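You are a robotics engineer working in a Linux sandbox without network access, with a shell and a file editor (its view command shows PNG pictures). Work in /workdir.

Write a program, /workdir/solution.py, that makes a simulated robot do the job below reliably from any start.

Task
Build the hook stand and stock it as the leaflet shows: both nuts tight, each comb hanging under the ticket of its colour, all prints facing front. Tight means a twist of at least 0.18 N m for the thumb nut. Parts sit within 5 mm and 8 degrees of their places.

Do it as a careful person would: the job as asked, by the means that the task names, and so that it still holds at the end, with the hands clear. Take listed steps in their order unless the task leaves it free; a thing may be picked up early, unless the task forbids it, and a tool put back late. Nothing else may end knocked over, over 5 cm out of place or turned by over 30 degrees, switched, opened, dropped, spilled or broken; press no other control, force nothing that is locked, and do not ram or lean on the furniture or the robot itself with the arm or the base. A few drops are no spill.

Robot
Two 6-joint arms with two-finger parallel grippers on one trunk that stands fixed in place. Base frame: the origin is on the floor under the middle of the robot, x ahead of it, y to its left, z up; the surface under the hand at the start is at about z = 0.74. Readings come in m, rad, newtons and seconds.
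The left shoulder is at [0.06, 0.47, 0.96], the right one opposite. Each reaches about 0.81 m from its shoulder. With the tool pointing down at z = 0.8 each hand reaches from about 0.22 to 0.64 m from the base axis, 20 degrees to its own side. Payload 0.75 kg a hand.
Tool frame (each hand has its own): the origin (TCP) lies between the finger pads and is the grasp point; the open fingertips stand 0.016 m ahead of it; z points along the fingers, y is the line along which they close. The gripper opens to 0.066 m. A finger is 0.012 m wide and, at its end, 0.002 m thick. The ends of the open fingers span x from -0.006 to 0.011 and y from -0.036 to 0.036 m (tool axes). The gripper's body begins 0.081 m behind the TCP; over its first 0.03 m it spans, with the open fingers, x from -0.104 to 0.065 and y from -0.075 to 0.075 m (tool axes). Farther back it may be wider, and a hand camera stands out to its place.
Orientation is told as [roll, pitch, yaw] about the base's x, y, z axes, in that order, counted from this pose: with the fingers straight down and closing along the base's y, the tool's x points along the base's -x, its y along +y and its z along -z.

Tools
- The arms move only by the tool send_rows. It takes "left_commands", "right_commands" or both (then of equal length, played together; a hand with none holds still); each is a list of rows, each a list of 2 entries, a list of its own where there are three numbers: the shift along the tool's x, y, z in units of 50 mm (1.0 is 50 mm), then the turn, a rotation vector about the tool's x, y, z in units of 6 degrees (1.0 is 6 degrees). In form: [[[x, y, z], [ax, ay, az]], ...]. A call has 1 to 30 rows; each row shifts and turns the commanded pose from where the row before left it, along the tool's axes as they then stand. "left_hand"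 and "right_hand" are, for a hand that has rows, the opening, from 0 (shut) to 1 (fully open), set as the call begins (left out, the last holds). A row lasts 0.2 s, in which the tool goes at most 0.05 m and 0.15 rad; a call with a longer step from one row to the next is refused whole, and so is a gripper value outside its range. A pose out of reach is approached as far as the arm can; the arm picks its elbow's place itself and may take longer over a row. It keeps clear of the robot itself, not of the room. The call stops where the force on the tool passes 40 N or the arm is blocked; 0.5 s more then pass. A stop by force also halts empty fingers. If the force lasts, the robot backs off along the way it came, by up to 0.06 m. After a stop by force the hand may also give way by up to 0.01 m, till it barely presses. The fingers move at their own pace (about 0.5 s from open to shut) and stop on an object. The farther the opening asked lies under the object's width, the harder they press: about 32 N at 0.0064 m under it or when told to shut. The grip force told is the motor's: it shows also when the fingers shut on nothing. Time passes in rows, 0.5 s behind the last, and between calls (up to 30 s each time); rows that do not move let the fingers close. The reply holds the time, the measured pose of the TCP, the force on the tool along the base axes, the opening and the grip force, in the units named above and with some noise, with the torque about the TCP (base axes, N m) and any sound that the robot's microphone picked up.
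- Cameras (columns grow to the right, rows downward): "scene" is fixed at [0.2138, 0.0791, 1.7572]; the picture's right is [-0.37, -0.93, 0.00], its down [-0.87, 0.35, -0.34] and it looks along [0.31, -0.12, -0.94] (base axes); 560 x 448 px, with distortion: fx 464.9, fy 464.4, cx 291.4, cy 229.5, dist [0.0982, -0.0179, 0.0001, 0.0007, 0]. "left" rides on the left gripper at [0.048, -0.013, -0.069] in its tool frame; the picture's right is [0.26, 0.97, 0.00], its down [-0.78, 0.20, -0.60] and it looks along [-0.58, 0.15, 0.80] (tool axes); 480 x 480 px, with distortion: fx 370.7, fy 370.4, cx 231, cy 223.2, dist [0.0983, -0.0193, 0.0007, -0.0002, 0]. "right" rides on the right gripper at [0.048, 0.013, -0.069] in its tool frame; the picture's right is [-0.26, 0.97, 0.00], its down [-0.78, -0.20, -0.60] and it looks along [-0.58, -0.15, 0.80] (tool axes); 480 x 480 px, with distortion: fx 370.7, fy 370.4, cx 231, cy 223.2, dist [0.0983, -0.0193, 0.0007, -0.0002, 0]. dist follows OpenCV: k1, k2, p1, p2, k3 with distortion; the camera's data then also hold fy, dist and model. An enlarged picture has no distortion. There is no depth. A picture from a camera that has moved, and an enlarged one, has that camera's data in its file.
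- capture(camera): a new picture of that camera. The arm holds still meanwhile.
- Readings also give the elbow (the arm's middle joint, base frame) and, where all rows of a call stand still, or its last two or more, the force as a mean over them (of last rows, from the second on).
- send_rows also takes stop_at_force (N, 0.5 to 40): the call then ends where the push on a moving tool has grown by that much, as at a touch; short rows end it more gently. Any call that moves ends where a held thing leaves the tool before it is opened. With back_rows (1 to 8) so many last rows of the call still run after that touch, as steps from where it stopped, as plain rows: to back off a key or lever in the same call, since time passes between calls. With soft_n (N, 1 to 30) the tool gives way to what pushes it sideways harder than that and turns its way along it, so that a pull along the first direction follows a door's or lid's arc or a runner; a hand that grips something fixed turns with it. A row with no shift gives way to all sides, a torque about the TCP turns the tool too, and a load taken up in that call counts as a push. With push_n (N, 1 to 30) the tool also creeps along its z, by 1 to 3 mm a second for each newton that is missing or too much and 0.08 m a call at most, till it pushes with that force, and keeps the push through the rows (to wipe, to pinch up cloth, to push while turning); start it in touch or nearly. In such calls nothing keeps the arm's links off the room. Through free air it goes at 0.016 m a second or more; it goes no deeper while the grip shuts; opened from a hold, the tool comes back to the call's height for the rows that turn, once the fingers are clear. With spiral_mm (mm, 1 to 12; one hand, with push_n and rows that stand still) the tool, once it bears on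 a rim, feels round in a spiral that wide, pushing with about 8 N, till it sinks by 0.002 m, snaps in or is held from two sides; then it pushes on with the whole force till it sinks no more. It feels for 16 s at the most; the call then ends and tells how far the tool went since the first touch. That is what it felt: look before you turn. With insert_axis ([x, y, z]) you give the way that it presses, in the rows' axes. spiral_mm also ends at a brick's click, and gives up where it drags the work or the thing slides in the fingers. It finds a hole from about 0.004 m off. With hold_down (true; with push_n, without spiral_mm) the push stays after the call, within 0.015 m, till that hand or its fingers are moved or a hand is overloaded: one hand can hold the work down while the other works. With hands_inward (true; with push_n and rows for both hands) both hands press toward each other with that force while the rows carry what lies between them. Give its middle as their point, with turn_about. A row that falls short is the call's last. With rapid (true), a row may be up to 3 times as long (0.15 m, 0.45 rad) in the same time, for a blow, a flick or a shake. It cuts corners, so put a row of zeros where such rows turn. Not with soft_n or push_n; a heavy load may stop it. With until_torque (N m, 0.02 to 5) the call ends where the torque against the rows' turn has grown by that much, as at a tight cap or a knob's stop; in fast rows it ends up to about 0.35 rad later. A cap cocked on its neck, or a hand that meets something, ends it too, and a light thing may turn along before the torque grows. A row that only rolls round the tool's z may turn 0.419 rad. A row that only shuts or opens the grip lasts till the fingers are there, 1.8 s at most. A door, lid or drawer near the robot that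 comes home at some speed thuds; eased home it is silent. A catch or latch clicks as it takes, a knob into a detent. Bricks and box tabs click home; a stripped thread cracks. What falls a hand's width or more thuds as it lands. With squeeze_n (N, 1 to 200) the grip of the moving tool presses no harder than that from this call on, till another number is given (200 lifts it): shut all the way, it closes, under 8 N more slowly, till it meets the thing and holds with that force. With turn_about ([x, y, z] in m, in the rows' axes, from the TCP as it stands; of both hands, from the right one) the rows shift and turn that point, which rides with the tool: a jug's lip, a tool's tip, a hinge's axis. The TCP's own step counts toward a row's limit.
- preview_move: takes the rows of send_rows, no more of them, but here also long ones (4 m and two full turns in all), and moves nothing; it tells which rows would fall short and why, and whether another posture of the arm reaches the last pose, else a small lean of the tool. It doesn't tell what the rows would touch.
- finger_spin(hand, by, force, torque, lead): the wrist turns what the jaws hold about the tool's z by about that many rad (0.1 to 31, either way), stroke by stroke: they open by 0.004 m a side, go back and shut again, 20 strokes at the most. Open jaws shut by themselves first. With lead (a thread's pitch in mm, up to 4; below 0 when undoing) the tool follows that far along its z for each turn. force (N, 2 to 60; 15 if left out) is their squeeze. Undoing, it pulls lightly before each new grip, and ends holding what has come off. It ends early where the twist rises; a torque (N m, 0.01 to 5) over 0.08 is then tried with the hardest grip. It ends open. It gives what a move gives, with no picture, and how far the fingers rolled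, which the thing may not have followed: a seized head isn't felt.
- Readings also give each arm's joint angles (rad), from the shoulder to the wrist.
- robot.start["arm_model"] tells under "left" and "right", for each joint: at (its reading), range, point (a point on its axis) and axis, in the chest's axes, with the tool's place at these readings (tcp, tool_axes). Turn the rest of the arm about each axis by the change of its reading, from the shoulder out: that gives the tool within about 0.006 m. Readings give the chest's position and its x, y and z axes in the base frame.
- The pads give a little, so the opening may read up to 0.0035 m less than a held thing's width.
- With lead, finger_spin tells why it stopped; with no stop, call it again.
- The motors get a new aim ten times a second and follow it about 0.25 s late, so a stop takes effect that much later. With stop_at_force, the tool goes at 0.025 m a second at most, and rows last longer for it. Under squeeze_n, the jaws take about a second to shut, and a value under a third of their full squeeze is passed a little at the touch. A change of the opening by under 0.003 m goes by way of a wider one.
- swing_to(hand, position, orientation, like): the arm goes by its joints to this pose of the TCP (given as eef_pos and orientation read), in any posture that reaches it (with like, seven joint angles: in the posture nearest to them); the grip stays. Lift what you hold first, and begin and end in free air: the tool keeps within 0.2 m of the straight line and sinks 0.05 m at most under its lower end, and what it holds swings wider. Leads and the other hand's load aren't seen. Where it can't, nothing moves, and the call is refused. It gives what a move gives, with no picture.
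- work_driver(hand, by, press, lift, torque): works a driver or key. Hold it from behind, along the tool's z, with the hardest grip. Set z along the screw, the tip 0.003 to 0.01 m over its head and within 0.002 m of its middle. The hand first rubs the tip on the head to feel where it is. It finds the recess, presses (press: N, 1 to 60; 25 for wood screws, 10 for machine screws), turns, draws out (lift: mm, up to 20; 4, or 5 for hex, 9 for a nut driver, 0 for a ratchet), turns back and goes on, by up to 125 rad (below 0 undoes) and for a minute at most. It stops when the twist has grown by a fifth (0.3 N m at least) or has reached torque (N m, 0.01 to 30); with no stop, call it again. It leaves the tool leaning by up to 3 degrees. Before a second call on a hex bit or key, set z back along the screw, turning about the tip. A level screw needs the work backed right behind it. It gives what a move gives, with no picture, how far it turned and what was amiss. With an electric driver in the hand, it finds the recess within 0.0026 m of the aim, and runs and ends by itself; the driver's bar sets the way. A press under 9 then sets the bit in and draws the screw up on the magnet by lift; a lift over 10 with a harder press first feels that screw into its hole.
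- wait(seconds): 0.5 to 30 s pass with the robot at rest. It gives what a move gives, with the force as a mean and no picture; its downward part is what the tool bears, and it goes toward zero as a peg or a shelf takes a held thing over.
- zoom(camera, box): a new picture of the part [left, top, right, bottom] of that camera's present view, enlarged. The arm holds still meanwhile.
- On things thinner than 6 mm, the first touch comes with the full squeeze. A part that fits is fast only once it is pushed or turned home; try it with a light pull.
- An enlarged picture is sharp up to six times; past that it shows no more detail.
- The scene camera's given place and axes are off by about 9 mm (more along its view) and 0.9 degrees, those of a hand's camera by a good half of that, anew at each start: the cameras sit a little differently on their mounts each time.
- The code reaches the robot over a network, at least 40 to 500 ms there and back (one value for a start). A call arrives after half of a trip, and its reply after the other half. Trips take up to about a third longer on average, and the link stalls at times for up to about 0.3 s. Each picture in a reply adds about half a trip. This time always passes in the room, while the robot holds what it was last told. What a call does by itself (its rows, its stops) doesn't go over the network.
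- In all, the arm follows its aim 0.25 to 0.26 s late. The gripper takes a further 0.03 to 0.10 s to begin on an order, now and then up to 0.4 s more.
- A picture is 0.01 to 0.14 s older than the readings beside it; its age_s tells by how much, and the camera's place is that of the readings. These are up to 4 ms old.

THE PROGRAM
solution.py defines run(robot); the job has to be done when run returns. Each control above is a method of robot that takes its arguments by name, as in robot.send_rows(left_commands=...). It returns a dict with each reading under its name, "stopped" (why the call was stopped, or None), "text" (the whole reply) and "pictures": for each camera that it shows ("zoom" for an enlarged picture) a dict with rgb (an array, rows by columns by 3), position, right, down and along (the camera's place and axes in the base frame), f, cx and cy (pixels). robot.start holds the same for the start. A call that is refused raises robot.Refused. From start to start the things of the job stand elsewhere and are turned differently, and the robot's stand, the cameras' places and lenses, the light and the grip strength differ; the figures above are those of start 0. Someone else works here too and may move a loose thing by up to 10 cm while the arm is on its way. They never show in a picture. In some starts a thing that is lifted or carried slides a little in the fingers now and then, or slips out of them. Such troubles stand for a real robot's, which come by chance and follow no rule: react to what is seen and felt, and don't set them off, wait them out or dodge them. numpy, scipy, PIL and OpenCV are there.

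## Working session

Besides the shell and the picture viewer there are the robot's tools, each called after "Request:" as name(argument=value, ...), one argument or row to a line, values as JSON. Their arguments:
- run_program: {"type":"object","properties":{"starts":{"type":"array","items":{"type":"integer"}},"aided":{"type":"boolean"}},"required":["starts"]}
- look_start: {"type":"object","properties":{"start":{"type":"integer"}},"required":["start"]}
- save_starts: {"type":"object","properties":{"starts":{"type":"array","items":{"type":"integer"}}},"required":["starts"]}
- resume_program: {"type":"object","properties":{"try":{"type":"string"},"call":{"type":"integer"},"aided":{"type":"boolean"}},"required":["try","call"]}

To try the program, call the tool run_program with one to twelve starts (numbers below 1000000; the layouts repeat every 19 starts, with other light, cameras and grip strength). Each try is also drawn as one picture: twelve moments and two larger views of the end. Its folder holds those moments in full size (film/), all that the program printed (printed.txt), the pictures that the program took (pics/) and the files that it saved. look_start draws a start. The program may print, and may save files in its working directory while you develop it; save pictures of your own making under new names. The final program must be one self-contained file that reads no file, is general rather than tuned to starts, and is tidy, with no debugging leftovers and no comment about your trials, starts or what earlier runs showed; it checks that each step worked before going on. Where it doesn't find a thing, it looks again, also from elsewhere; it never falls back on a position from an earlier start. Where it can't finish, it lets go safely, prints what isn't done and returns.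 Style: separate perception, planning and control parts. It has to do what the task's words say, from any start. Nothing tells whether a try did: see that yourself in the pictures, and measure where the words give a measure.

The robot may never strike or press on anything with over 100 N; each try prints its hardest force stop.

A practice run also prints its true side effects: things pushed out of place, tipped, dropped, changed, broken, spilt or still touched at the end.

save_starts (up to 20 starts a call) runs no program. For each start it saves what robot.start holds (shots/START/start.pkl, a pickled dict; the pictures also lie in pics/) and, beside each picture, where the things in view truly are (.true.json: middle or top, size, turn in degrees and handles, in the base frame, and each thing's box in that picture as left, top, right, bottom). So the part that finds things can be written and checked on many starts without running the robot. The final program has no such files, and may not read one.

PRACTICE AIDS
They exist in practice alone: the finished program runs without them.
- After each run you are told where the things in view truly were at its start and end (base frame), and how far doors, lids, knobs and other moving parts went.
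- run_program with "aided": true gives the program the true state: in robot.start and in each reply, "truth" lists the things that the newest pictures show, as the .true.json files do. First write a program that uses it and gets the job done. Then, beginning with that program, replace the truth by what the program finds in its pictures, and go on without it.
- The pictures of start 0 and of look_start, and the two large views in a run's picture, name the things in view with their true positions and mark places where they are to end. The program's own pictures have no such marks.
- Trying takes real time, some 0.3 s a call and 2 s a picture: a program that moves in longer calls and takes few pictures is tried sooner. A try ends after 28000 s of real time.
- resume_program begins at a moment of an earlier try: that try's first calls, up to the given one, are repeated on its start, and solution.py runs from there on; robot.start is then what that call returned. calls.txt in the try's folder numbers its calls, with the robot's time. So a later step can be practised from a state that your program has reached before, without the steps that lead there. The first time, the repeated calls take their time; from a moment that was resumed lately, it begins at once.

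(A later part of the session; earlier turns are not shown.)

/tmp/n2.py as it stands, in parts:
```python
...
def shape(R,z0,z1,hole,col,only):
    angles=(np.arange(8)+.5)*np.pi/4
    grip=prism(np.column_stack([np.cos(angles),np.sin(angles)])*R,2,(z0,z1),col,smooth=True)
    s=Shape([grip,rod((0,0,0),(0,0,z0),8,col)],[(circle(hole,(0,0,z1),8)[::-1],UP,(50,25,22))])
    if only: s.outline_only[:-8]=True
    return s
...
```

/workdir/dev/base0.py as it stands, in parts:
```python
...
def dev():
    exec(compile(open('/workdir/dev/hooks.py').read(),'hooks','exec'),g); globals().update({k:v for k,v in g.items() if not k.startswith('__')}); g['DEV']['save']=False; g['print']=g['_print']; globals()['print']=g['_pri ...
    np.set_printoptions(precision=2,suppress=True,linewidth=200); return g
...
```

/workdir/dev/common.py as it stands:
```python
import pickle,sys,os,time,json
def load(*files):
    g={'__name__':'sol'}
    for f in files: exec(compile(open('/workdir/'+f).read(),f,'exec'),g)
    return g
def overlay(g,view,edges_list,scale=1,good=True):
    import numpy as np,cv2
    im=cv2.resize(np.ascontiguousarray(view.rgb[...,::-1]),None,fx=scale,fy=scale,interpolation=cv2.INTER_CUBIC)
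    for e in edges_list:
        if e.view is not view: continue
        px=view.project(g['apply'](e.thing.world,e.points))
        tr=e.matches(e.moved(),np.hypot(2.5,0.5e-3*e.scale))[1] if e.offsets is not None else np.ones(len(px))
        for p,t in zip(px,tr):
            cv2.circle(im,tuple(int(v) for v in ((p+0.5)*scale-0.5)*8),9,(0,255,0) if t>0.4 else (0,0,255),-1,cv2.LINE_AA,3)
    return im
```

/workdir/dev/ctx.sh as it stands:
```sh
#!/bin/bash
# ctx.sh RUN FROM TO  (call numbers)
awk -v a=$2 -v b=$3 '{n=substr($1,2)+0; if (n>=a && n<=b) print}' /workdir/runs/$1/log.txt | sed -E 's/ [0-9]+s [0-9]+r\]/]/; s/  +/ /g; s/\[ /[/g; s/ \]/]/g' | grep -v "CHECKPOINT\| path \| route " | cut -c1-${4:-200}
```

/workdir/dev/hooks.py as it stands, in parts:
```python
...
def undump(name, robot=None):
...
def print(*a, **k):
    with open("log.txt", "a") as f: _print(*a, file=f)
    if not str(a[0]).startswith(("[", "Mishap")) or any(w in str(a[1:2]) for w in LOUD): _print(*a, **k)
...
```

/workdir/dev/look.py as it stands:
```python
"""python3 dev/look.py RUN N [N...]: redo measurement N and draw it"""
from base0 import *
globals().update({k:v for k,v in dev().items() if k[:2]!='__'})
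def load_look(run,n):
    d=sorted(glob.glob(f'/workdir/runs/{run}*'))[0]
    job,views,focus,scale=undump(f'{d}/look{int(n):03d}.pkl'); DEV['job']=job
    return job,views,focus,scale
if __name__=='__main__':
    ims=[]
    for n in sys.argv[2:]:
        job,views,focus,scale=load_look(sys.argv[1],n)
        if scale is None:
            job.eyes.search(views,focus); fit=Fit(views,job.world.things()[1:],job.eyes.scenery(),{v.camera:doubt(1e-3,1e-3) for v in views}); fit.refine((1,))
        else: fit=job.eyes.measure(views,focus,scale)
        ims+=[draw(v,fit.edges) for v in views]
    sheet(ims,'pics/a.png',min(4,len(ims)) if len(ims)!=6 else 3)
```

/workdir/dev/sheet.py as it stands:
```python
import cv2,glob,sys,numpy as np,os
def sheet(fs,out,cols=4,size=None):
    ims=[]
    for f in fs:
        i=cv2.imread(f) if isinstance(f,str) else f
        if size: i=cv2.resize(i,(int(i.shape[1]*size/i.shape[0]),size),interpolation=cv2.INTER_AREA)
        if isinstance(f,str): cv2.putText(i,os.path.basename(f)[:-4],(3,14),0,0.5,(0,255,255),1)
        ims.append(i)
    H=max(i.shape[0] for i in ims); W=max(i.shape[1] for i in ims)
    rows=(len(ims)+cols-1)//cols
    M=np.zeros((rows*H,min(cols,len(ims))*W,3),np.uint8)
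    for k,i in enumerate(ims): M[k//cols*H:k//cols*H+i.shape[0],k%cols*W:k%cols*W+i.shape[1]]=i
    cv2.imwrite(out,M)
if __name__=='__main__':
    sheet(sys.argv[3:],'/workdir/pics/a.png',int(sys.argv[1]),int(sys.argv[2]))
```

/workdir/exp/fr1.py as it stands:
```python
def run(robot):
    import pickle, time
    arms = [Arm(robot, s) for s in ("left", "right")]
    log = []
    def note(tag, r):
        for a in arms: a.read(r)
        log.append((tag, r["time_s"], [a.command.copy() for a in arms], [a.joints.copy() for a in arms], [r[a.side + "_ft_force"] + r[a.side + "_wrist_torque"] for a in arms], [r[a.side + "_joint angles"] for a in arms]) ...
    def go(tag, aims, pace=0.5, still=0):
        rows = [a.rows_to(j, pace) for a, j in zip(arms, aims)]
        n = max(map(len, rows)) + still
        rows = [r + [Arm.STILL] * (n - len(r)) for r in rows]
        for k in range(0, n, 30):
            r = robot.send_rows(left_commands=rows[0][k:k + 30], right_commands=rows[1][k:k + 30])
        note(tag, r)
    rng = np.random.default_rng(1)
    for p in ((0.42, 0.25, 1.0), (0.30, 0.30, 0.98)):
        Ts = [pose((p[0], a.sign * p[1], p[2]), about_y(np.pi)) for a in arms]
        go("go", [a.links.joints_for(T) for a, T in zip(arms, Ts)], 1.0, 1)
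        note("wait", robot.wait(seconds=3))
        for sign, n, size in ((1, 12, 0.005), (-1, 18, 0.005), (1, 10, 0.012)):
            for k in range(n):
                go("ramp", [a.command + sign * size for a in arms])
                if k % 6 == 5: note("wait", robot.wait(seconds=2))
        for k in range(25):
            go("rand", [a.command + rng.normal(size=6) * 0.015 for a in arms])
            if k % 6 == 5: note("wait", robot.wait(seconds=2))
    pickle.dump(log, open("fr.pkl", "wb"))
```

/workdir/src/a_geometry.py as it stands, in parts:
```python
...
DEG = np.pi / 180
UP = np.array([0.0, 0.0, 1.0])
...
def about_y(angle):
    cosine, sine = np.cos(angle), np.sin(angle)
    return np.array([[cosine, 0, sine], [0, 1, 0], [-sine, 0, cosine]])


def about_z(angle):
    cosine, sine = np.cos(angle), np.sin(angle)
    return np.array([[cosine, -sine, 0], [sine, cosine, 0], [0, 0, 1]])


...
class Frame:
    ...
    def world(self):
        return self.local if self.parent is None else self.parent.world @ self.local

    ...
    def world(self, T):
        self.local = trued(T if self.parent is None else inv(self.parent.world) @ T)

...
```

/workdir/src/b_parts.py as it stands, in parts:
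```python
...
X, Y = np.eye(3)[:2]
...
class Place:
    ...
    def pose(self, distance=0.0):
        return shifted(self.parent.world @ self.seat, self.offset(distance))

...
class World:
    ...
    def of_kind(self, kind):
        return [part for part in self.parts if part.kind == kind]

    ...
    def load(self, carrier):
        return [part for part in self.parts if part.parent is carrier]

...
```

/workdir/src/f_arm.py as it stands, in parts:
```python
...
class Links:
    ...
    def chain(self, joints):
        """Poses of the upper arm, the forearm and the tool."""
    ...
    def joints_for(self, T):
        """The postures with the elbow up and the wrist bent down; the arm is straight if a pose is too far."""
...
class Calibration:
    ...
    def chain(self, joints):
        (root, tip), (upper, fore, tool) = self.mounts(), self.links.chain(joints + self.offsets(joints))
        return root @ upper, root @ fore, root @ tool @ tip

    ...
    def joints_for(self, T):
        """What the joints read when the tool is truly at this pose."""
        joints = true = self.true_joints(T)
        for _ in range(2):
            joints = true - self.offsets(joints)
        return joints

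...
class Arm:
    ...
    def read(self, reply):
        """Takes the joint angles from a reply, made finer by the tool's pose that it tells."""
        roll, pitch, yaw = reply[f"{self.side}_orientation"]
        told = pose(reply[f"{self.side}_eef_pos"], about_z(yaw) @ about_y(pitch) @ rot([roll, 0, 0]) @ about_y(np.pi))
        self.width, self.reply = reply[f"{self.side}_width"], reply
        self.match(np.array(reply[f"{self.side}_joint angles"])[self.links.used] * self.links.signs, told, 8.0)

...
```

```bash
cd /workdir; dev/ctx.sh 031_start20 405 426 190 | grep -v truth | cut -c1-190;  dev/ctx.sh 031_start20 484 490 190; for r in 031_start26 031_start27 031_start31 026_start0; do echo $r; grep -E "roll .*until|done; misfit|CARRY nut" runs/$r/log.txt | awk '/CARRY nut/{f=1; printf "\n%s", $1; next} f&&/roll/{printf " %s>%s%s", $5, $7, ($12=="True"?"T":"")} f&&/done/{printf " %s %s %s", $6,$7,$8; f=0}'; echo; done
```

```text
[407] look58 x1.0 128_zoom:0.80/389 129_zoom:0.69/681 130_right:0.79/791 131_left:0.75/530 | nut:0.50/84 upright:0.71/105 | left hand [4.4 -3.2 1.3 -0.1 -0.2 0.1]; right hand [-0.2 0.6 -0.8 
[407] look59 x3.5 128_zoom:0.81/376 129_zoom:0.71/681 130_right:0.80/791 131_left:0.77/527 | nut:0.48/84 | left hand [0.2 -1. -0.2 0.2 0. 0.]; right hand [-0.1 0.1 -0. -0. -0. 0.]; nut [-2.8
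[407] watch: s 29.3 off [3.7 -4.8 -0.1] turn 1.0 spread [7.2 2.8 7.1 9.2 9.1 15.2]
[408] step err [0.8 -1.5 -6.] 0.5d lag [-2.7 -24.3 19.3 4.7 -6.6 2.3] F [15. -18.1 2.1] s 18.0 off [0.8 -1.5 -0.]
[409] step err [-1.1 0.7 0.2] 0.5d lag [-3.5 -25.9 22.8 8.5 -15.3 0.] F [17.6 -20.1 2.4] s 19.8 off [-1.1 0.7 -0.]
[410] step err [0.5 1.1 0.8] 0.4d lag [-2.7 -20.9 16. 1.4 -12.2 0.2] F [1.6 -2. 2.9] s 17.3 off [0.1 1.3 0.]
[411] step err [-0.4 -1.5 1.7] 0.3d lag [0.1 -17.6 16. 0.6 -8.9 0.5] F [6.8 -7.2 4.2] s 16.3 off [-0.4 -1.2 -0.]
[414] look60 x1.0 132_zoom:0.78/395 133_zoom:0.70/695 134_left:0.75/538 | nut:0.46/74 upright:0.80/69 | left hand [-0.4 0.5 -0.1 0.1 0.1 0.]; right hand [-0.1 0.1 -0.9 0.1 -0.1 -0.]; nut [1.
[414] look61 x3.5 132_zoom:0.79/394 133_zoom:0.72/694 134_left:0.76/536 | nut:0.49/72 | left hand [0.1 -0.1 -0. 0. 0. 0.]; right hand [-0.3 0. -0.4 -0. -0.1 0.]; nut [2.1 -0.1 -2.3 0.4 2.2 0
[414] watch: s 17.8 off [-0.7 -2.2 -0.] turn 1.8 spread [6.9 3.6 7.4 8. 8.7 16.]
[415] step err [-1. 0.1 4.5] 0.6d lag [-0.3 1.5 -4. 4.6 1.7 -3.9] F [-15.4 17.4 -3.7] s 21.3 off [-1. 0.1 0.]
[416] step err [-0.2 -0.3 -1.3] 0.2d lag [-0.1 -5.6 4.7 5.7 -4.1 -4.9] F [-16. 18.4 -5.2] s 19.0 off [-0.5 -0.3 -0.]
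[417] step err [1.8 0.3 1.2] 0.1d lag [-2. -9.2 15.8 3.5 -8.2 -5.4] F [13.4 -15.2 4.4] s 17.3 off [1.7 0.2 -0.1]
[418] step err [0.4 0.3 -4.6] 0.5d lag [-3.4 -20.6 21.2 4.9 -10.6 -9.3] F [17.6 -18.4 2.7] s 9.5 off [0.4 0.3 0.1]
[419] step err [-0.1 0.4 1.7] 0.2d lag [-3.4 -19.2 24.2 3.9 -15.5 -5.8] F [17.3 -17.5 4.2] s 8.3 off [-0. 0.5 -0.1]
[420] step err [-0.3 -0.6 3.] 0.4d lag [-2.4 -10.8 18.6 4.2 -10.7 -5.4] F [16.1 -16.8 6.8] s 8.0 off [-0.3 -0.1 0.1]
[421] step err [-0.3 -0.6 3.4] 0.3d lag [-1. -6.4 22.1 3.3 -13.4 -6.5] F [14.6 -16.5 6.9] s 8.5 off [-0.4 -0.8 0.]
[422] step err [-0.4 0.2 3.1] 0.3d lag [-0.9 2.6 15.7 3.7 -10.9 -7.] F [14.7 -14.9 8.7] s 8.5 off [-0.7 -0.6 0.]
[426] roll -2.41 -> 2.69 of 2.70 {'until_torque': 0.15} False 0.06
[484] step err [-0.2 -0.1 0.8] 0.3d lag [-2.5 -9.6 7.5 4.8 -7.3 -0.4] F [14.4 -14.5 1.6] 
[485] width 45.5 -> 45.5 force 0.1
[486] truth hook stand base [375. -77. 768.] -84.0 5 moved 15
[486] truth upright [410. 81. 839.] -84.0 8 moved 25
[486] truth upright [442. -218. 839.] -174.0 7 moved 22
[486] truth dotted back panel [425. -72. 821.] -84.0 8 moved 14
[486] truth hook bar [434. -65. 907.] -84.0 8 moved 22
[486] roll -2.79 -> 2.69 of 2.70 {} False 0.12
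[487] truth hook stand base [377. -76. 773.] -84.0 10 moved 5
[487] truth upright [418. 82. 839.] -84.0 12 moved 8
[487] truth upright [449. -217. 840.] -174.0 11 moved 7
[487] truth dotted back panel [432. -71. 822.] -84.0 13 moved 7
[487] truth hook bar [448. -63. 907.] -83.0 12 moved 14
[488] truth upright [451. -217. 840.] -174.0 12 moved 2
[488] truth hook bar [450. -63. 907.] -83.0 13 moved 2
[488] TROUBLE Trouble('something is in the way of the left hand') ['carry:2614', 'carry:2483', 'regrip:2424', 'step_to:2156']
[489] width 45.5 -> 43.4 force 0.0
[490] truth hook stand base [372. -77. 762.] -84.0 0 moved 12
[490] truth upright [399. 77. 837.] -84.0 0 moved 20
[490] truth upright [431. -221. 837.] -174.0 0 moved 15
[490] truth dotted back panel [418. -72. 820.] -84.0 3 moved 14
[490] truth hook bar [415. -72. 901.] -84.0 0 moved 18
031_start26

[26 [1. 1.4] False
[56 [2.8 0.4] False
[460 -2.28>2.69 -2.67>2.70 -2.70>2.69 -2.69>2.69 -2.70>2.69 -2.70>2.69 -2.70>2.69 -2.70>-1.55T -1.55>-1.42T [ 0.4 21.1]
[541 -0.84>2.70 -2.68>2.69 -2.70>2.69 -2.71>2.69 -2.69>2.69 -2.71>2.69 -2.71>2.68 -2.70>-0.76T -0.77>-0.12T [ 0.3 14.6]
031_start27

[26 [2.5 0.4] False
[83 [2.8 2.5] False
[404 -2.29>2.69 -2.70>2.69 -2.71>2.68 -2.70>2.68 -2.71>2.69 -2.70>2.69 -2.69>2.68 -2.70>-2.06T -2.01>-1.90T [ 0.2 21.5]
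[507 -0.68>2.69 -2.70>2.69 -2.70>2.68 -2.70>2.68 -2.71>2.68 -2.71>2.68 -2.69>2.68 -2.70>-0.72T -0.73>-0.55T [ 0.5 18.9]
031_start31

[27 [3.2 0.1] False
[88 [2.1 0.7] False
[473 -0.77>2.69 -2.69>2.69 -2.70>2.69 -2.69>2.69 -2.70>2.69 -2.69>2.70 -2.70>2.70 -2.70>-0.13T -0.15>0.13T
[646 -0.95>2.69 -2.67>2.68 -2.70>2.69 -2.69>2.69 -2.71>2.69 -2.69>2.69 -2.69>2.69 -2.70>-0.21T -0.24>-0.00T [ 0.3 19.6]
026_start0
```

```bash
cd /workdir; sed -n 470,491p runs/031_start20/calls.txt | cut -c1-150; grep -n "^\[48[0-9] " runs/031_start20/log.txt | grep -v truth | cut -c1-200; ls runs/031_start20/film runs/031_start20/pics | grep -E "^(47|48|49|50)|film|^[0-9]{2}_" | grep -v json | tr '\n' ' '
```

```text
470 710.4 s send_rows
471 712.3 s send_rows
472 712.4 s zoom
473 712.5 s capture
474 721.4 s send_rows
475 722.6 s send_rows
476 722.7 s capture
477 724.4 s send_rows
478 725.3 s send_rows
479 726.3 s send_rows
480 726.4 s capture
481 728.4 s send_rows
482 729.2 s send_rows
483 730.1 s send_rows
484 731.1 s send_rows
485 731.9 s send_rows
486 735.4 s send_rows
487 736.7 s send_rows
488 737.5 s send_rows
489 738.3 s send_rows
490 740.2 s send_rows
491 746.4 s send_rows
525:[480 726s 710r]  look64 x1.0 138_left:0.69/632 | nut:0.77/59 | left hand [ 0.5  0.  -0.3  0.2  0.   0.1]; nut [ 0.  -0.1 -0.3 -1.1 -0.3  0.3]; base [ 0.4 -0.6  0.   0.   0.  -0. ] 0.9s
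526:[481 728s 711r]    step err [ 0.7  1.  -2.5] 0.7d lag [ -1.2 -14.8   9.    1.9  -8.5   1.6] F [ 16.3 -17.1   2.2] 
527:[482 729s 711r]    step err [-0.   0.6 -0.2] 0.1d lag [ -2.5 -11.5   2.3   3.4  -3.9   0.1] F [ 15.5 -16.3   1.9] 
528:[483 730s 711r]    step err [ 0.3 -0.6  1.9] 0.5d lag [-2.  -7.6  1.4  2.7 -0.5 -1.7] F [-1.6  0.8  1.5] 
529:[484 731s 712r]    step err [-0.2 -0.1  0.8] 0.3d lag [-2.5 -9.6  7.5  4.8 -7.3 -0.4] F [ 14.4 -14.5   1.6] 
530:[485 732s 712r]   width 45.5 -> 45.5 force 0.1
536:[486 735s 716r]   roll -2.79 -> 2.69 of 2.70 {} False 0.12
544:[488 738s 718r] TROUBLE Trouble('something is in the way of the left hand') ['carry:2614', 'carry:2483', 'regrip:2424', 'step_to:2156']
546:[489 738s 718r]   width 45.5 -> 43.4 force 0.0
runs/031_start20/film: 00_0s.png 01_36s.png 02_67s.png 03_110s.png 04_162s.png 05_209s.png 06_293s.png 07_368s.png 08_524s.png 09_738s.png 10_831s.png 11_970s.png 
```

```bash
cd /workdir/runs/031_start20; rm -f /workdir/pics/a.png; ls pics/*.png | tail -22 | tr '\n' ' '; python3 /workdir/dev/sheet.py 3 480 film/09_738s.png $(ls pics/47[2-7]*.png pics/48[0-2]*.png) pics/49[3-5]*.png 2>&1 | tail -1
```

```text
pics/590_zoom.png pics/591_zoom.png pics/593_left.png pics/595_right.png pics/598_right.png pics/600_right.png pics/602_right.png pics/604_right.png pics/607_left.png pics/610_right.png pics/614_left.png pics/618_right.png pics/621_left.png pics/624_left.png pics/626_left.png pics/628_left.png pics/631_zoom.png pics/632_zoom.png pics/633_zoom.png pics/634_zoom.png pics/635_zoom.png pics/636_zoom.png AttributeError: 'NoneType' object has no attribute 'shape'ls: cannot access 'pics/47[2-7]*.png': No such file or directory
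ls: cannot access 'pics/48[0-2]*.png': No such file or directory
```

View /workdir/pics/a.png

```text
The path /workdir/pics/a.png does not exist. Please provide a valid path.
```

```bash
cd /workdir; python3 dev/look.py 031_start20 62 64 2>&1 | tail -3; cp pics/a.png /tmp/l.png; python3 dev/sheet.py 2 600 runs/031_start20/film/09_738s.png /tmp/l.png
```

```text
[0 0s 1r]  look1 x1.0 135_zoom:0.65/221 136_left:0.64/495 | nut:0.70/49 | left hand [-0.14  3.35  0.55  0.45  0.08  0.03]; nut [-0.05  0.3   0.1   0.39 -0.22 21.35]; base [-0.08  0.06 -0.12 -0.02 -0.06  0.02] 1.2s
[0 0s 2r]  look2 x1.0 138_left:0.69/632 | nut:0.77/59 | left hand [ 0.51  0.02 -0.28  0.16  0.05  0.1 ]; nut [ 0.05 -0.12 -0.26 -1.13 -0.26  0.33]; base [ 0.39 -0.59  0.03  0.    0.01 -0.04] 0.7s
```

View /workdir/pics/a.png

```text
read_image /workdir/pics/a.png failed: ret.returncode=1, ret.stderr=b'convert: the picture is 4200x600 pixels; each side may be at most 4096\n'
```

```bash
cd /workdir; cat dev/look.py; python3 - <<'EOF'
import cv2,numpy as np
a=cv2.imread('runs/031_start20/film/09_738s.png'); b=cv2.imread('/tmp/l.png'); print(a.shape,b.shape)
w=1500; r=lambda i:cv2.resize(i,(w,int(i.shape[0]*w/i.shape[1])),interpolation=cv2.INTER_AREA)
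a=cv2.resize(a,None,fx=600/a.shape[0],fy=600/a.shape[0]); a=np.hstack([a,np.zeros((600,max(w-a.shape[1],0),3),np.uint8)])[:,:w]
cv2.imwrite('pics/a.png',np.vstack([a,r(b)]))
EOF
```

```text
"""python3 dev/look.py RUN N [N...]: redo measurement N and draw it"""
from base0 import *
globals().update({k:v for k,v in dev().items() if k[:2]!='__'})
def load_look(run,n):
    d=sorted(glob.glob(f'/workdir/runs/{run}*'))[0]
    job,views,focus,scale=undump(f'{d}/look{int(n):03d}.pkl'); DEV['job']=job
    return job,views,focus,scale
if __name__=='__main__':
    ims=[]
    for n in sys.argv[2:]:
        job,views,focus,scale=load_look(sys.argv[1],n)
        if scale is None:
            job.eyes.search(views,focus); fit=Fit(views,job.world.things()[1:],job.eyes.scenery(),{v.camera:doubt(1e-3,1e-3) for v in views}); fit.refine((1,))
        else: fit=job.eyes.measure(views,focus,scale)
        ims+=[draw(v,fit.edges) for v in views]
    sheet(ims,'pics/a.png',min(4,len(ims)) if len(ims)!=6 else 3)
(400, 640, 3) (480, 1680, 3)
```

View /workdir/pics/a.png

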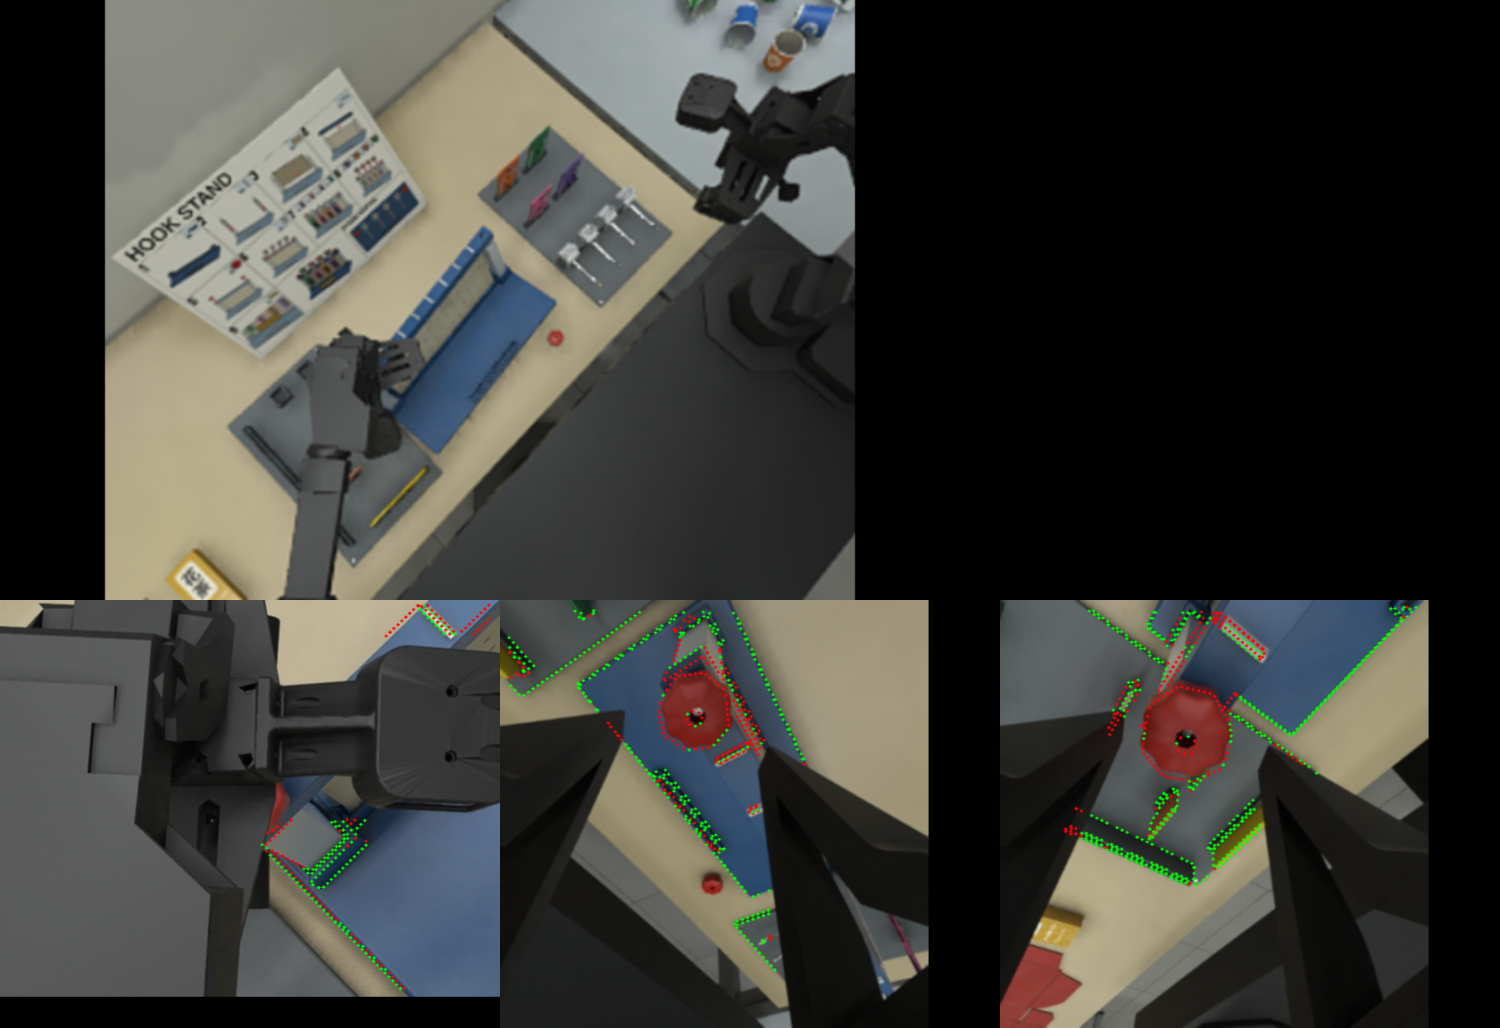

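```bash
cd /workdir; cat > solution.py <<'EOF'
import numpy as np
def show(r):
    t = r.get("truth"); t = (t["things"] if isinstance(t, dict) else t) if t else []
    b = [x for x in t if x["name"] == "hook bar"]
    print(r["time_s"], r["left_eef_pos"], r["left_joint angles"], r["left_ft_force"], b and (b[0]["centre"], b[0].get("yaw")))
def run(robot):
    show(robot.start)
    row = [[0, 0, 0], [0, 0, 5.49 / 14 / np.radians(6)]]
    for k in range(7):
        show(robot.send_rows(left_commands=[row] * 2))
EOF
```

```text
(no output)
```

Request:
resume_program(
  try="031_start20",
  call=485,
  aided=true,
)

```text
start 20: the program ran to its end; ended at 746 s after 7 calls; force stops 0; side effects: none; picture: runs/033_start20/film.png
truly, at the start (base frame, m): hook stand base middle [0.464, -0.115, 0.762], turned -89.0 degrees; upright middle [0.555, 0.145, 0.829], turned -90.0 degrees; upright middle [0.555, 0.205, 0.829], turned -90.0 degrees; dotted back panel middle [0.42, 0.28, 0.812], turned 0.0 degrees; hook bar middle [0.358, -0.092, 0.751], turned 92.0 degrees; display hook middle [0.334, -0.333, 0.779], turned -90.0 degrees; green comb middle [0.547, -0.435, 0.801], turned -90.0 degrees; green ticket middle [0.365, 0.14, 0.766], turned -90.0 degrees; display hook middle [0.334, -0.385, 0.779], turned -90.0 degrees; pink comb middle [0.467, -0.355, 0.801], turned -90.0 degrees; pink ticket middle [0.445, 0.14, 0.766], turned -90.0 degrees; display hook middle [0.334, -0.437, 0.779], turned -90.0 degrees; orange comb middle [0.547, -0.355, 0.801], turned -90.0 degrees; orange ticket middle [0.365, 0.21, 0.766], turned -90.0 degrees; display hook middle [0.334, -0.489, 0.779], turned -90.0 degrees; purple comb middle [0.467, -0.435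, 0.801], turned -90.0 degrees
truly, at the end (base frame, m): hook stand base middle [0.392, -0.09, 0.762], turned -93.0 degrees; upright middle [0.441, 0.058, 0.837], turned -92.0 degrees; upright middle [0.427, -0.242, 0.837], turned 177.0 degrees; dotted back panel middle [0.437, -0.092, 0.82], turned -93.0 degrees; hook bar middle [0.434, -0.093, 0.9], turned -92.0 degrees; display hook middle [0.334, -0.333, 0.779], turned -90.0 degrees; green comb middle [0.547, -0.435, 0.801], turned -90.0 degrees; green ticket middle [0.365, 0.14, 0.766], turned -90.0 degrees; display hook middle [0.334, -0.385, 0.779], turned -90.0 degrees; pink comb middle [0.467, -0.355, 0.801], turned -90.0 degrees; pink ticket middle [0.445, 0.14, 0.766], turned -90.0 degrees; display hook middle [0.334, -0.437, 0.779], turned -90.0 degrees; orange comb middle [0.547, -0.355, 0.801], turned -90.0 degrees; orange ticket middle [0.365, 0.21, 0.766], turned -90.0 degrees; display hook middle [0.334, -0.489, 0.779], turned -90.0 degrees; purple comb middle [0.467, -0.435, 0.801], turned -90.0 degrees
738.5 [0.3937, 0.0527, 0.927] [0.915, 0.784, 0.0, 0.803, -0.049, 1.653, 1.216] [-4.3, 4.9, -6.0] ([0.427, -0.087, 0.9], -90.0)
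739.6 [0.3942, 0.0515, 0.928] [0.913, 0.784, 0.0, 0.801, -0.044, 1.649, 0.431] [8.5, -11.6, -0.4] ([0.427, -0.087, 0.9], -90.0)
740.6 [0.3993, 0.0611, 0.9304] [0.899, 0.78, 0.0, 0.801, -0.056, 1.672, -0.316] [2.8, 3.0, 3.7] ([0.436, -0.091, 0.901], -91.0)
741.9 [0.3944, 0.0528, 0.9329] [0.913, 0.777, 0.0, 0.798, -0.047, 1.66, -1.136] [-0.7, 1.4, -2.2] ([0.434, -0.093, 0.9], -92.0)
742.9 [0.3947, 0.0518, 0.9331] [0.913, 0.777, 0.0, 0.798, -0.044, 1.655, -1.916] [0.7, -0.3, -0.9] ([0.434, -0.093, 0.9], -92.0)
744.0 [0.395, 0.0514, 0.9332] [0.913, 0.775, 0.0, 0.798, -0.044, 1.651, -2.702] [3.4, -4.8, -0.3] ([0.434, -0.093, 0.9], -92.0)
745.0 [0.3935, 0.0509, 0.9338] [0.916, 0.775, 0.0, 0.796, -0.045, 1.656, -3.056] [1.6, -0.5, -0.6] ([0.434, -0.093, 0.9], -92.0)
745.9 [0.3931, 0.0505, 0.9339] [0.916, 0.775, 0.0, 0.796, -0.045, 1.656, -3.056] [-0.3, 1.2, -1.2] ([0.434, -0.093, 0.9], -92.0)
```

```bash
cd /workdir/dev; cat > t_n20.py <<'EOF'
from look import *
for n in (56,57,58,60,62,63,64):
    job,views,focus,scale=load_look('031_start20',n)
    a=job.arms[0]; nut=[p for p in focus if p.kind=='nut']
    print(n,'read',np.array(a.reply['left_eef_pos'])*1e3,'believed',a.hand.world[:3,3]*1e3,'z',a.hand.world[:3,2]*100,'j',a.joints*100,'nut',nut and nut[0].world[:3,3]*1e3,'bar',job.world.of_kind('bar')[0].world[:3,3]*1e3, 'up',[p.world[:3,3]*1e3 for p in job.world.of_kind('upright')][0])
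EOF
python3 t_n20.py; dev=1; cd ..; dev/ctx.sh 031_start20 392 406 200 | grep -v truth; grep -c . runs/031_start20/calls.txt; head -3 runs/031_start20/calls.txt
```

```text
56 read [239.4  -9.6 801.3] believed [231.8   -7.38 808.43] z [   0.52    0.52 -100.  ] j [-119.8    76.02  127.93   -4.19  112.86  196.93] nut [229.65  -6.86 740.03] bar [424.81 -77.6  888.27] up [423.86  72.37 753.59]
57 read [233.  -12.3 769.9] believed [225.78  -9.43 774.82] z [  -0.43   -0.46 -100.  ] j [-120.74   81.39  129.67   -5.65  105.21  197.51] nut [226.42  -9.91 740.07] bar [424.54 -77.94 888.31] up [424.43  72.04 753.63]
58 read [432.2  63.9 955. ] believed [424.37  69.86 961.95] z [   0.38    0.15 -100.  ] j [ -81.99   80.35   67.06   -3.    168.87 -238.42] nut [424.46  69.86 939.08] bar [424.2  -78.94 888.32] up [425.54  71.05 753.65]
60 read [427.4  66.9 941.6] believed [424.91  68.96 949.95] z [ -0.53   1.63 -99.99] j [ -82.12   77.87   76.12   -3.01  163.98 -237.89] nut [421.82  71.78 924.95] bar [424.8  -77.56 888.72] up [423.82  73.08 753.78]
62 read [427.7  66.5 970.8] believed [421.1   72.79 979.06] z [  1.47   1.7  -99.97] j [-82.18  77.73  66.41  -2.73 172.12 150.26] nut [422.31  73.04 912.33] bar [424.69 -77.39 888.72] up [423.6   73.26 753.57]
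63 read [427.7  64.6 968.8] believed [420.85  71.11 976.67] z [  0.68   1.39 -99.99] j [ -82.61   79.96   63.08   -2.28  174.25 -277.91] nut [421.95  73.5  912.28] bar [424.46 -77.25 888.64] up [423.45  73.35 753.42]
64 read [423.4  70.5 941.4] believed [421.24  74.13 950.23] z [  1.07  -1.09 -99.99] j [ -81.73   71.61   87.55   -4.11  155.86 -279.51] nut [421.63  73.37 912.23] bar [424.07 -77.25 888.66] up [423.12  73.34 753.43]
[392] step err [-0.2 0.2 0.4] 0.5d lag [1.5 -1.9 0.2 -9. -4. 1.6] F [-5.8 13.4 4.] 
[393] step err [1.3 -1.7 1.9] 0.4d lag [1.6 -1. 5.8 -12.9 -4.4 2.1] F [0.7 -2.6 3.3] 
[394] step err [0.6 -0.8 0.] 0.6d lag [0.5 -2. 8.1 -11.2 -2.4 6.8] F [6.3 -15.5 -1.] 
[395] width 0.0 -> 27.1 force 33.3
[400] lookout [-192.9 -0. 240.8] 0.9s
585
1 3.6 s send_rows
2 5.5 s send_rows
3 5.6 s capture
```

```bash
cd /workdir; dev/ctx.sh 031_start26 160 192 220 | grep -v "step err\|steer" | cut -c1-220; dev/ctx.sh 031_start26 1380 1396 240 | grep -v "step err"
```

```text
[168] width 46.5 -> 46.6 force 0.0
[170] width 46.5 -> 46.7 force 0.1
[171] slid to [415.4 -2.8 740. 102.9 0.]
[174] look29 x3.0 048_zoom:0.89/471 049_left:0.81/314 050_right:0.55/250 | base:0.75/750 | left hand [-0.3 -0.9 0.2 -0.1 -0.4 -0.1]; right hand [0.4 0. 0.8 0.2 -0.1 -0.]; base [0.3 2.4 -0.1 0.1 0.1 0.5] 1.0s
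[174] SLIDE [415.6 -0.5 740. 103.4 0.] to [380. -0. 740. 0.8 0.] [('left', [43.0, 150.0, 32.0], [0.0, 0.0, -1.0]), ('right', [-61.0, -45.0, 21.0], [0.0, -0.2, -1.0])]
[177] truth hook stand base [420. -50. 762.] 10.0 0 moved 49
[179] look30 x1.0 051_left:0.15/286 052_zoom:0.03/245 | base:0.03/495 | 0.7s
[179] look31 x3.5 051_left:0.12/285 052_zoom:0.00/250 | base:0.12/500 | 0.7s
[179] TROUBLE Missing('the base is not where it should be') ['move_base:2607', 'slide:2258', 'grip:2245', 'approach:2228']
[183] absent base
[183] search32 base 0.93 [406.2 -49.8 739.9 101. 0.] 5.4s
[183] SLIDE [406.2 -49.8 740. 101. 0.] to [380. -0. 740. 0.8 0.] [('left', [43.0, 150.0, 32.0], [0.0, 0.0, -1.0]), ('right', [-61.0, -45.0, 21.0], [0.0, -0.2, -1.0])]
[186] look33 x1.0 056_left:0.66/260 057_zoom:0.81/202 | base:0.72/452 | left hand [1.5 0.3 2. -0.2 0.2 -0.4]; base [0.8 -0.4 -0.1 -0. -0. -0.5] 0.5s
[191] look34 x1.0 058_left:0.57/250 059_zoom:0.80/236 | base:0.68/486 | left hand [0.1 0.7 -0.6 0.2 0.2 -0.3]; base [0.1 -0. -0. 0. -0. -0.2] 0.6s
[1384] look174 x1.0 395_left:0.62/1240 396_zoom:0.66/566 397_zoom:0.63/1256 398_zoom:0.58/810 399_zoom:0.59/1065 400_zoom:0.49/714 401_right:0.53/1428 402_zoom:0.46/1271 403_zoom:0.48/1419 404_zoom:0.42/845 405_zoom:0.40/867 406_zoom:0.38/1
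[1386] CARRY purple comb right cost 1.47 width 2 open [20.3 20.3] from [382.4 -98.9 799. 1.4 1.6] to [378.5 -100.7 798.9 -0.2 1.7] depth 40 z [0.2 0.2 -10.] [0.3 -0.1 -10.] xz 0.0 strain 0.00 0.00
[1388] look175 x1.0 408_right:0.50/667 | purple comb:0.32/68 | right hand [-0.4 0.8 0.2 -0.2 -0.1 0.]; base [0. 0.1 0. -0. -0. -0.] 1.0s
[1388] look176 x3.5 408_right:0.49/668 | purple comb:0.34/69 | right hand [-0.2 0.1 -0.1 -0. -0. 0.]; base [-0.1 0.1 0. -0. -0. 0.] 1.0s
[1388] TROUBLE Missing('the purple comb is not where it should be') ['carry:2488', 'pick:2290', 'grip:2245', 'approach:2228']
[1392] CARRY purple comb right cost 1.58 width 2 open [20.3 20.3] from [384.3 -98.6 799.3 1.4 1.5] to [380.3 -100.4 799.3 -0.2 1.7] depth 40 z [0.2 0.2 -10.] [0.3 -0.1 -10.] xz -0.0 strain 0.00 0.00
[1394] look177 x1.0 412_right:0.45/1472 | purple comb:0.38/65 | right hand [1.3 1.7 0.3 -0.1 -0.1 0.1]; base [-1.3 -0.1 -0. -0.1 -0. 0.2] 2.1s
[1394] look178 x3.5 412_right:0.46/1476 | purple comb:0.39/73 | right hand [0. 0.3 0.1 -0. -0. 0.]; base [0.1 0.2 0. -0.1 -0. 0.] 2.1s
[1394] TROUBLE Missing('the purple comb is not where it should be') ['carry:2488', 'pick:2290', 'grip:2245', 'approach:2228']
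```

```bash
cd /workdir; python3 - <<'EOF'
s=open('exp/fr1.py').read()
a=s.index("    rng = "); b=s.index("    pickle.dump")
s=s[:a]+'''    for r, z, pitch in ((0.36, 1.0, 0), (0.45, 0.96, 0), (0.53, 0.96, 0), (0.58, 1.02, 40), (0.48, 0.96, 40), (0.38, 0.98, 40), (0.52, 1.0, 80), (0.62, 1.0, 70), (0.30, 0.96, -25), (0.42, 0.96, -25), (0.25, 0.96, 0)):
        Ts = [pose(a.links.shoulder * [1, 1, 0] + about_z(-a.sign * 0.55) @ [r, 0, 0] + UP * z, about_z(-a.sign * 0.55) @ about_y(np.pi - pitch * DEG)) for a in arms]
        go("go", [a.links.joints_for(T) for a, T in zip(arms, Ts)], 1.0, 1)
        for sign, sizes in ((1, (30, 15, 10)), (-1, (50, 10, 10, 6)), (1, (50, 10, 10, 6)), (-1, (50, 10, 10))):
            for size in sizes:
                go("ramp", [a.command + sign * size * 1e-3 * np.array([0.4, 1, -0.7, 0.5, 0.6, 0.5]) for a in arms])
'''+s[b:]
open('exp/fr2.py','w').write(s)
EOF
cat src/*.py exp/fr2.py > solution.py
```

```text
(no output)
```

Request:
run_program(
  starts=[0,27],
  aided=true,
)

```text
start 0: the program ran to its end; ended at 190 s after 168 calls; force stops 0; side effects: none; picture: runs/034_start0/film.png
truly, at the start (base frame, m): hook stand base middle [0.577, -0.004, 0.762], turned -97.0 degrees; upright middle [0.655, 0.245, 0.829], turned -90.0 degrees; upright middle [0.655, 0.305, 0.829], turned -90.0 degrees; dotted back panel middle [0.52, 0.38, 0.812], turned 0.0 degrees; hook bar middle [0.438, -0.027, 0.751], turned -88.0 degrees; display hook middle [0.434, -0.233, 0.779], turned -90.0 degrees; green comb middle [0.647, -0.335, 0.801], turned -90.0 degrees; green ticket middle [0.465, 0.24, 0.766], turned -90.0 degrees; display hook middle [0.434, -0.285, 0.779], turned -90.0 degrees; pink comb middle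 [0.567, -0.255, 0.801], turned -90.0 degrees; pink ticket middle [0.545, 0.24, 0.766], turned -90.0 degrees; display hook middle [0.434, -0.337, 0.779], turned -90.0 degrees; orange comb middle [0.647, -0.255, 0.801], turned -90.0 degrees; orange ticket middle [0.465, 0.31, 0.766], turned -90.0 degrees; display hook middle [0.434, -0.389, 0.779], turned -90.0 degrees; purple comb middle [0.567, -0.335, 0.801], turned -90.0 degrees
truly, at the end (base frame, m): hook stand base middle [0.577, -0.004, 0.762], turned -97.0 degrees; upright middle [0.655, 0.245, 0.829], turned -90.0 degrees; upright middle [0.655, 0.305, 0.829], turned -90.0 degrees; dotted back panel middle [0.52, 0.38, 0.812], turned 0.0 degrees; hook bar middle [0.438, -0.027, 0.751], turned -88.0 degrees; display hook middle [0.434, -0.233, 0.779], turned -90.0 degrees; green comb middle [0.647, -0.335, 0.801], turned -90.0 degrees; green ticket middle [0.465, 0.24, 0.766], turned -90.0 degrees; display hook middle [0.434, -0.285, 0.779], turned -90.0 degrees; pink comb middle [0.567, -0.255, 0.801], turned -90.0 degrees; pink ticket middle [0.545, 0.24, 0.766], turned -90.0 degrees; display hook middle [0.434, -0.337, 0.779], turned -90.0 degrees; orange comb middle [0.647, -0.255, 0.801], turned -90.0 degrees; purple comb middle [0.567, -0.335, 0.801], turned -90.0 degrees; purple ticket middle [0.545, 0.31, 0.766], turned -90.0 degrees; front sign middle [0.385, 0.275, 0.764], turned -90.0 degrees

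start 27: the program ran to its end; ended at 176 s after 167 calls; force stops 0; side effects: none; picture: runs/034_start27/film.png
truly, at the start (base frame, m): hook stand base middle [0.543, 0.086, 0.762], turned -89.0 degrees; upright middle [0.605, 0.345, 0.829], turned -90.0 degrees; upright middle [0.605, 0.405, 0.829], turned -90.0 degrees; dotted back panel middle [0.47, 0.48, 0.812], turned 0.0 degrees; hook bar middle [0.396, 0.1, 0.751], turned -91.0 degrees; display hook middle [0.384, -0.133, 0.779], turned -90.0 degrees; green comb middle [0.597, -0.235, 0.801], turned -90.0 degrees; green ticket middle [0.415, 0.34, 0.766], turned -90.0 degrees; display hook middle [0.384, -0.185, 0.779], turned -90.0 degrees; pink comb middle [0.517, -0.155, 0.801], turned -90.0 degrees; pink ticket middle [0.495, 0.34, 0.766], turned -90.0 degrees; display hook middle [0.384, -0.237, 0.779], turned -90.0 degrees; orange comb middle [0.597, -0.155, 0.801], turned -90.0 degrees; orange ticket middle [0.415, 0.41, 0.766], turned -90.0 degrees; display hook middle [0.384, -0.289, 0.779], turned -90.0 degrees; purple comb middle [0.517, -0.235, 0.801], turned -90.0 degrees
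truly, at the end (base frame, m): hook stand base middle [0.543, 0.086, 0.762], turned -89.0 degrees; upright middle [0.605, 0.345, 0.829], turned -90.0 degrees; upright middle [0.605, 0.405, 0.829], turned -90.0 degrees; dotted back panel middle [0.47, 0.48, 0.812], turned 0.0 degrees; hook bar middle [0.396, 0.1, 0.751], turned -91.0 degrees; display hook middle [0.384, -0.133, 0.779], turned -90.0 degrees; green comb middle [0.597, -0.235, 0.801], turned -90.0 degrees; green ticket middle [0.415, 0.34, 0.766], turned -90.0 degrees; display hook middle [0.384, -0.185, 0.779], turned -90.0 degrees; pink comb middle [0.517, -0.155, 0.801], turned -90.0 degrees; pink ticket middle [0.495, 0.34, 0.766], turned -90.0 degrees; display hook middle [0.384, -0.237, 0.779], turned -90.0 degrees; orange comb middle [0.597, -0.155, 0.801], turned -90.0 degrees; orange ticket middle [0.415, 0.41, 0.766], turned -90.0 degrees; display hook middle [0.384, -0.289, 0.779], turned -90.0 degrees; purple comb middle [0.517, -0.235, 0.801], turned -90.0 degrees
```

```bash
cd /workdir/dev; cat > t_fr4.py <<'EOF'
from base0 import *
globals().update({k:v for k,v in dev().items() if k[:2]!='__'})
import pickle
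from scipy.optimize import least_squares
job=undump(sorted(glob.glob('/workdir/runs/031_start27/state*.pkl'))[0]); L=job.arms[0].links
X=[];Y=[]
for s in (0,27):
  log=pickle.load(open(f'/workdir/runs/034_start{s}/fr.pkl','rb'));C=np.array([l[2] for l in log])*1e3;Q=np.array([l[3] for l in log])*1e3
  for p in range(11):
    for a in (0,1):
        c,q=C[p*15:p*15+15,a],Q[p*15:p*15+15,a]; out=[]
        for j in range(6):
            f=lambda p:(np.clip(q[:-1,j],c[1:,j]-p[0]-p[1],c[1:,j]-p[0]+p[1])-q[1:,j])
            r=least_squares(f,[np.mean(c[:,j]-q[:,j]),3]); out.append([*r.x,np.std(r.fun)])
        J=q.mean(0)/1e3; u,f,t=L.chain(J); o=about_z(J[0])[:,0]
        X.append([p,(f[:3,3]-L.shoulder)@o,f[:3,2]@o*L.fore,t[:3,2]@o*L.hand]);Y.append(out)
X=np.array(X);Y=np.array(Y)
for p in range(11):
    m=X[:,0]==p; print(p,X[m].mean(0)[1:]*1e3,'S',Y[m,:,1].mean(0),'b',Y[m,:,0].mean(0),'rms',Y[m,:,2].mean(0))
for j in range(6):
  for A,n in ((np.c_[np.ones(len(X)),X[:,1:]],'full'),(np.c_[np.ones(len(X)),X[:,1:].sum(1)],'r'),(np.c_[np.ones(len(X)),X[:,1:3].sum(1)],'wrist')):
    w=np.linalg.lstsq(A,Y[:,j,1],rcond=None)[0]; print(j,n,w,np.std(A@w-Y[:,j,1]).round(2),end=' | ')
  print()
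A=np.c_[np.ones(len(X)),X[:,1:]]
for j in (1,2,4): w=np.linalg.lstsq(A,Y[:,j,0],rcond=None)[0]; print('b',j,w,np.std(A@w-Y[:,j,0]).round(2))
EOF
python3 t_fr4.py
```

```text
0 [ 71.75 293.52  -4.01] S [ 1.82 16.94  9.16  3.27  5.07  2.17] b [ 1.24 -1.83 -4.8  -2.36  2.56  1.96] rms [1.59 1.81 2.21 1.76 3.13 2.58]
1 [162.85 292.44  -4.6 ] S [ 2.78 20.25  9.58  3.09  4.06  3.5 ] b [-0.01 -8.59 -1.51 -2.29  1.94  0.45] rms [1.57 2.73 3.65 1.61 2.58 3.33]
2 [236.15 300.02  -5.52] S [ 2.31 22.29  8.41  2.98  3.77  3.95] b [  0.2  -15.96   5.34  -1.67  -3.9   -0.17] rms [1.32 3.22 6.02 1.79 4.42 2.42]
3 [163.47 294.92 123.68] S [ 2.93 20.31  8.75  2.25  4.19  4.9 ] b [  1.49 -10.85  -0.52  -4.63  -2.58   3.18] rms [1.18 1.57 2.78 3.67 3.07 3.41]
4 [ 93.28 263.18 124.75] S [ 2.75 16.87  8.24 -1.17  4.19  3.68] b [ 0.21 -5.49 -3.01 -7.91  0.49  2.29] rms [1.98 1.66 2.89 5.58 3.86 7.  ]
5 [-12.39 268.09 125.74] S [ 1.81 13.71  8.07  4.65  3.9  -6.26] b [-0.72  0.19 -4.23 -2.23  1.75 -8.49] rms [2.17 1.83 2.3  6.09 3.22 7.75]
6 [112.09 212.49 196.31] S [ 2.68 16.48  8.05 -6.26  4.63  4.11] b [ 9.43  7.43 -8.19 42.94  6.72 54.98] rms [1.9  2.19 2.21 7.69 3.85 5.83]
7 [162.68 237.34 173.71] S [   8.6    23.87    6.3    29.64   84.58 -428.89] b [  27.99   42.72 -178.73 -729.94 -137.15 -854.9 ] rms [ 1.31  2.21  7.95 34.75  8.66 35.73]
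8 [124.33 244.31  35.36] S [20.68 24.9  16.85 19.77 19.97 18.27] b [  30.16  -54.69 -162.89 -380.41  663.65 -744.56] rms [10.3   1.88  2.01 11.06 14.96  7.96]
9 [174.96 227.54  29.68] S [70.8  17.36  6.91 18.83 16.93 10.54] b [ 106.91  142.27 -579.89 -293.77  745.14 -722.01] rms [11.1   2.43  4.72  9.35 13.6   7.11]
10 [ 50.42 265.38  61.47] S [ 17.08 215.83  71.05 462.91  21.6   84.55] b [ -50.35  -70.01   99.29 -132.68  433.86 -929.45] rms [ 7.15  2.7   4.45 39.29 13.1  39.5 ]
0 full [ 220.03   88.05 -792.85 -123.  ] 27.18 | 0 r [-1.85 30.35] 36.78 | 0 wrist [ 36.47 -62.97] 36.51 | 
1 full [ 39.76  98.03 -78.69  79.75] 83.37 | 1 r [ -9.16 100.  ] 83.57 | 1 wrist [29.28 20.45] 84.07 | 
2 full [-16.45   5.15  92.64  78.06] 31.5 | 2 r [-3.92 40.14] 31.73 | 2 wrist [18.39 -9.67] 31.94 | 
3 full [  300.71   236.53 -1018.3   -154.55] 230.95 | 3 r [  1.19 103.4 ] 233.42 | 3 wrist [44.44 12.05] 233.62 | 
4 full [  64.49   68.39 -236.71   67.85] 47.0 | 4 r [-25.64  89.28] 48.36 | 4 wrist [ 28.79 -33.93] 49.0 | 
5 full [   5.38 -314.7   161.15 -472.  ] 269.73 | 5 r [ 174.9  -436.35] 271.09 | 5 wrist [-31.35  10.7 ] 274.18 | 
b 1 [  373.12  -107.08 -1264.97  -313.19] 75.25
b 2 [-1799.87  -274.87  6353.03  1060.97] 172.01
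b 4 [ 2609.05   275.33 -9046.1  -1318.35] 378.66
```

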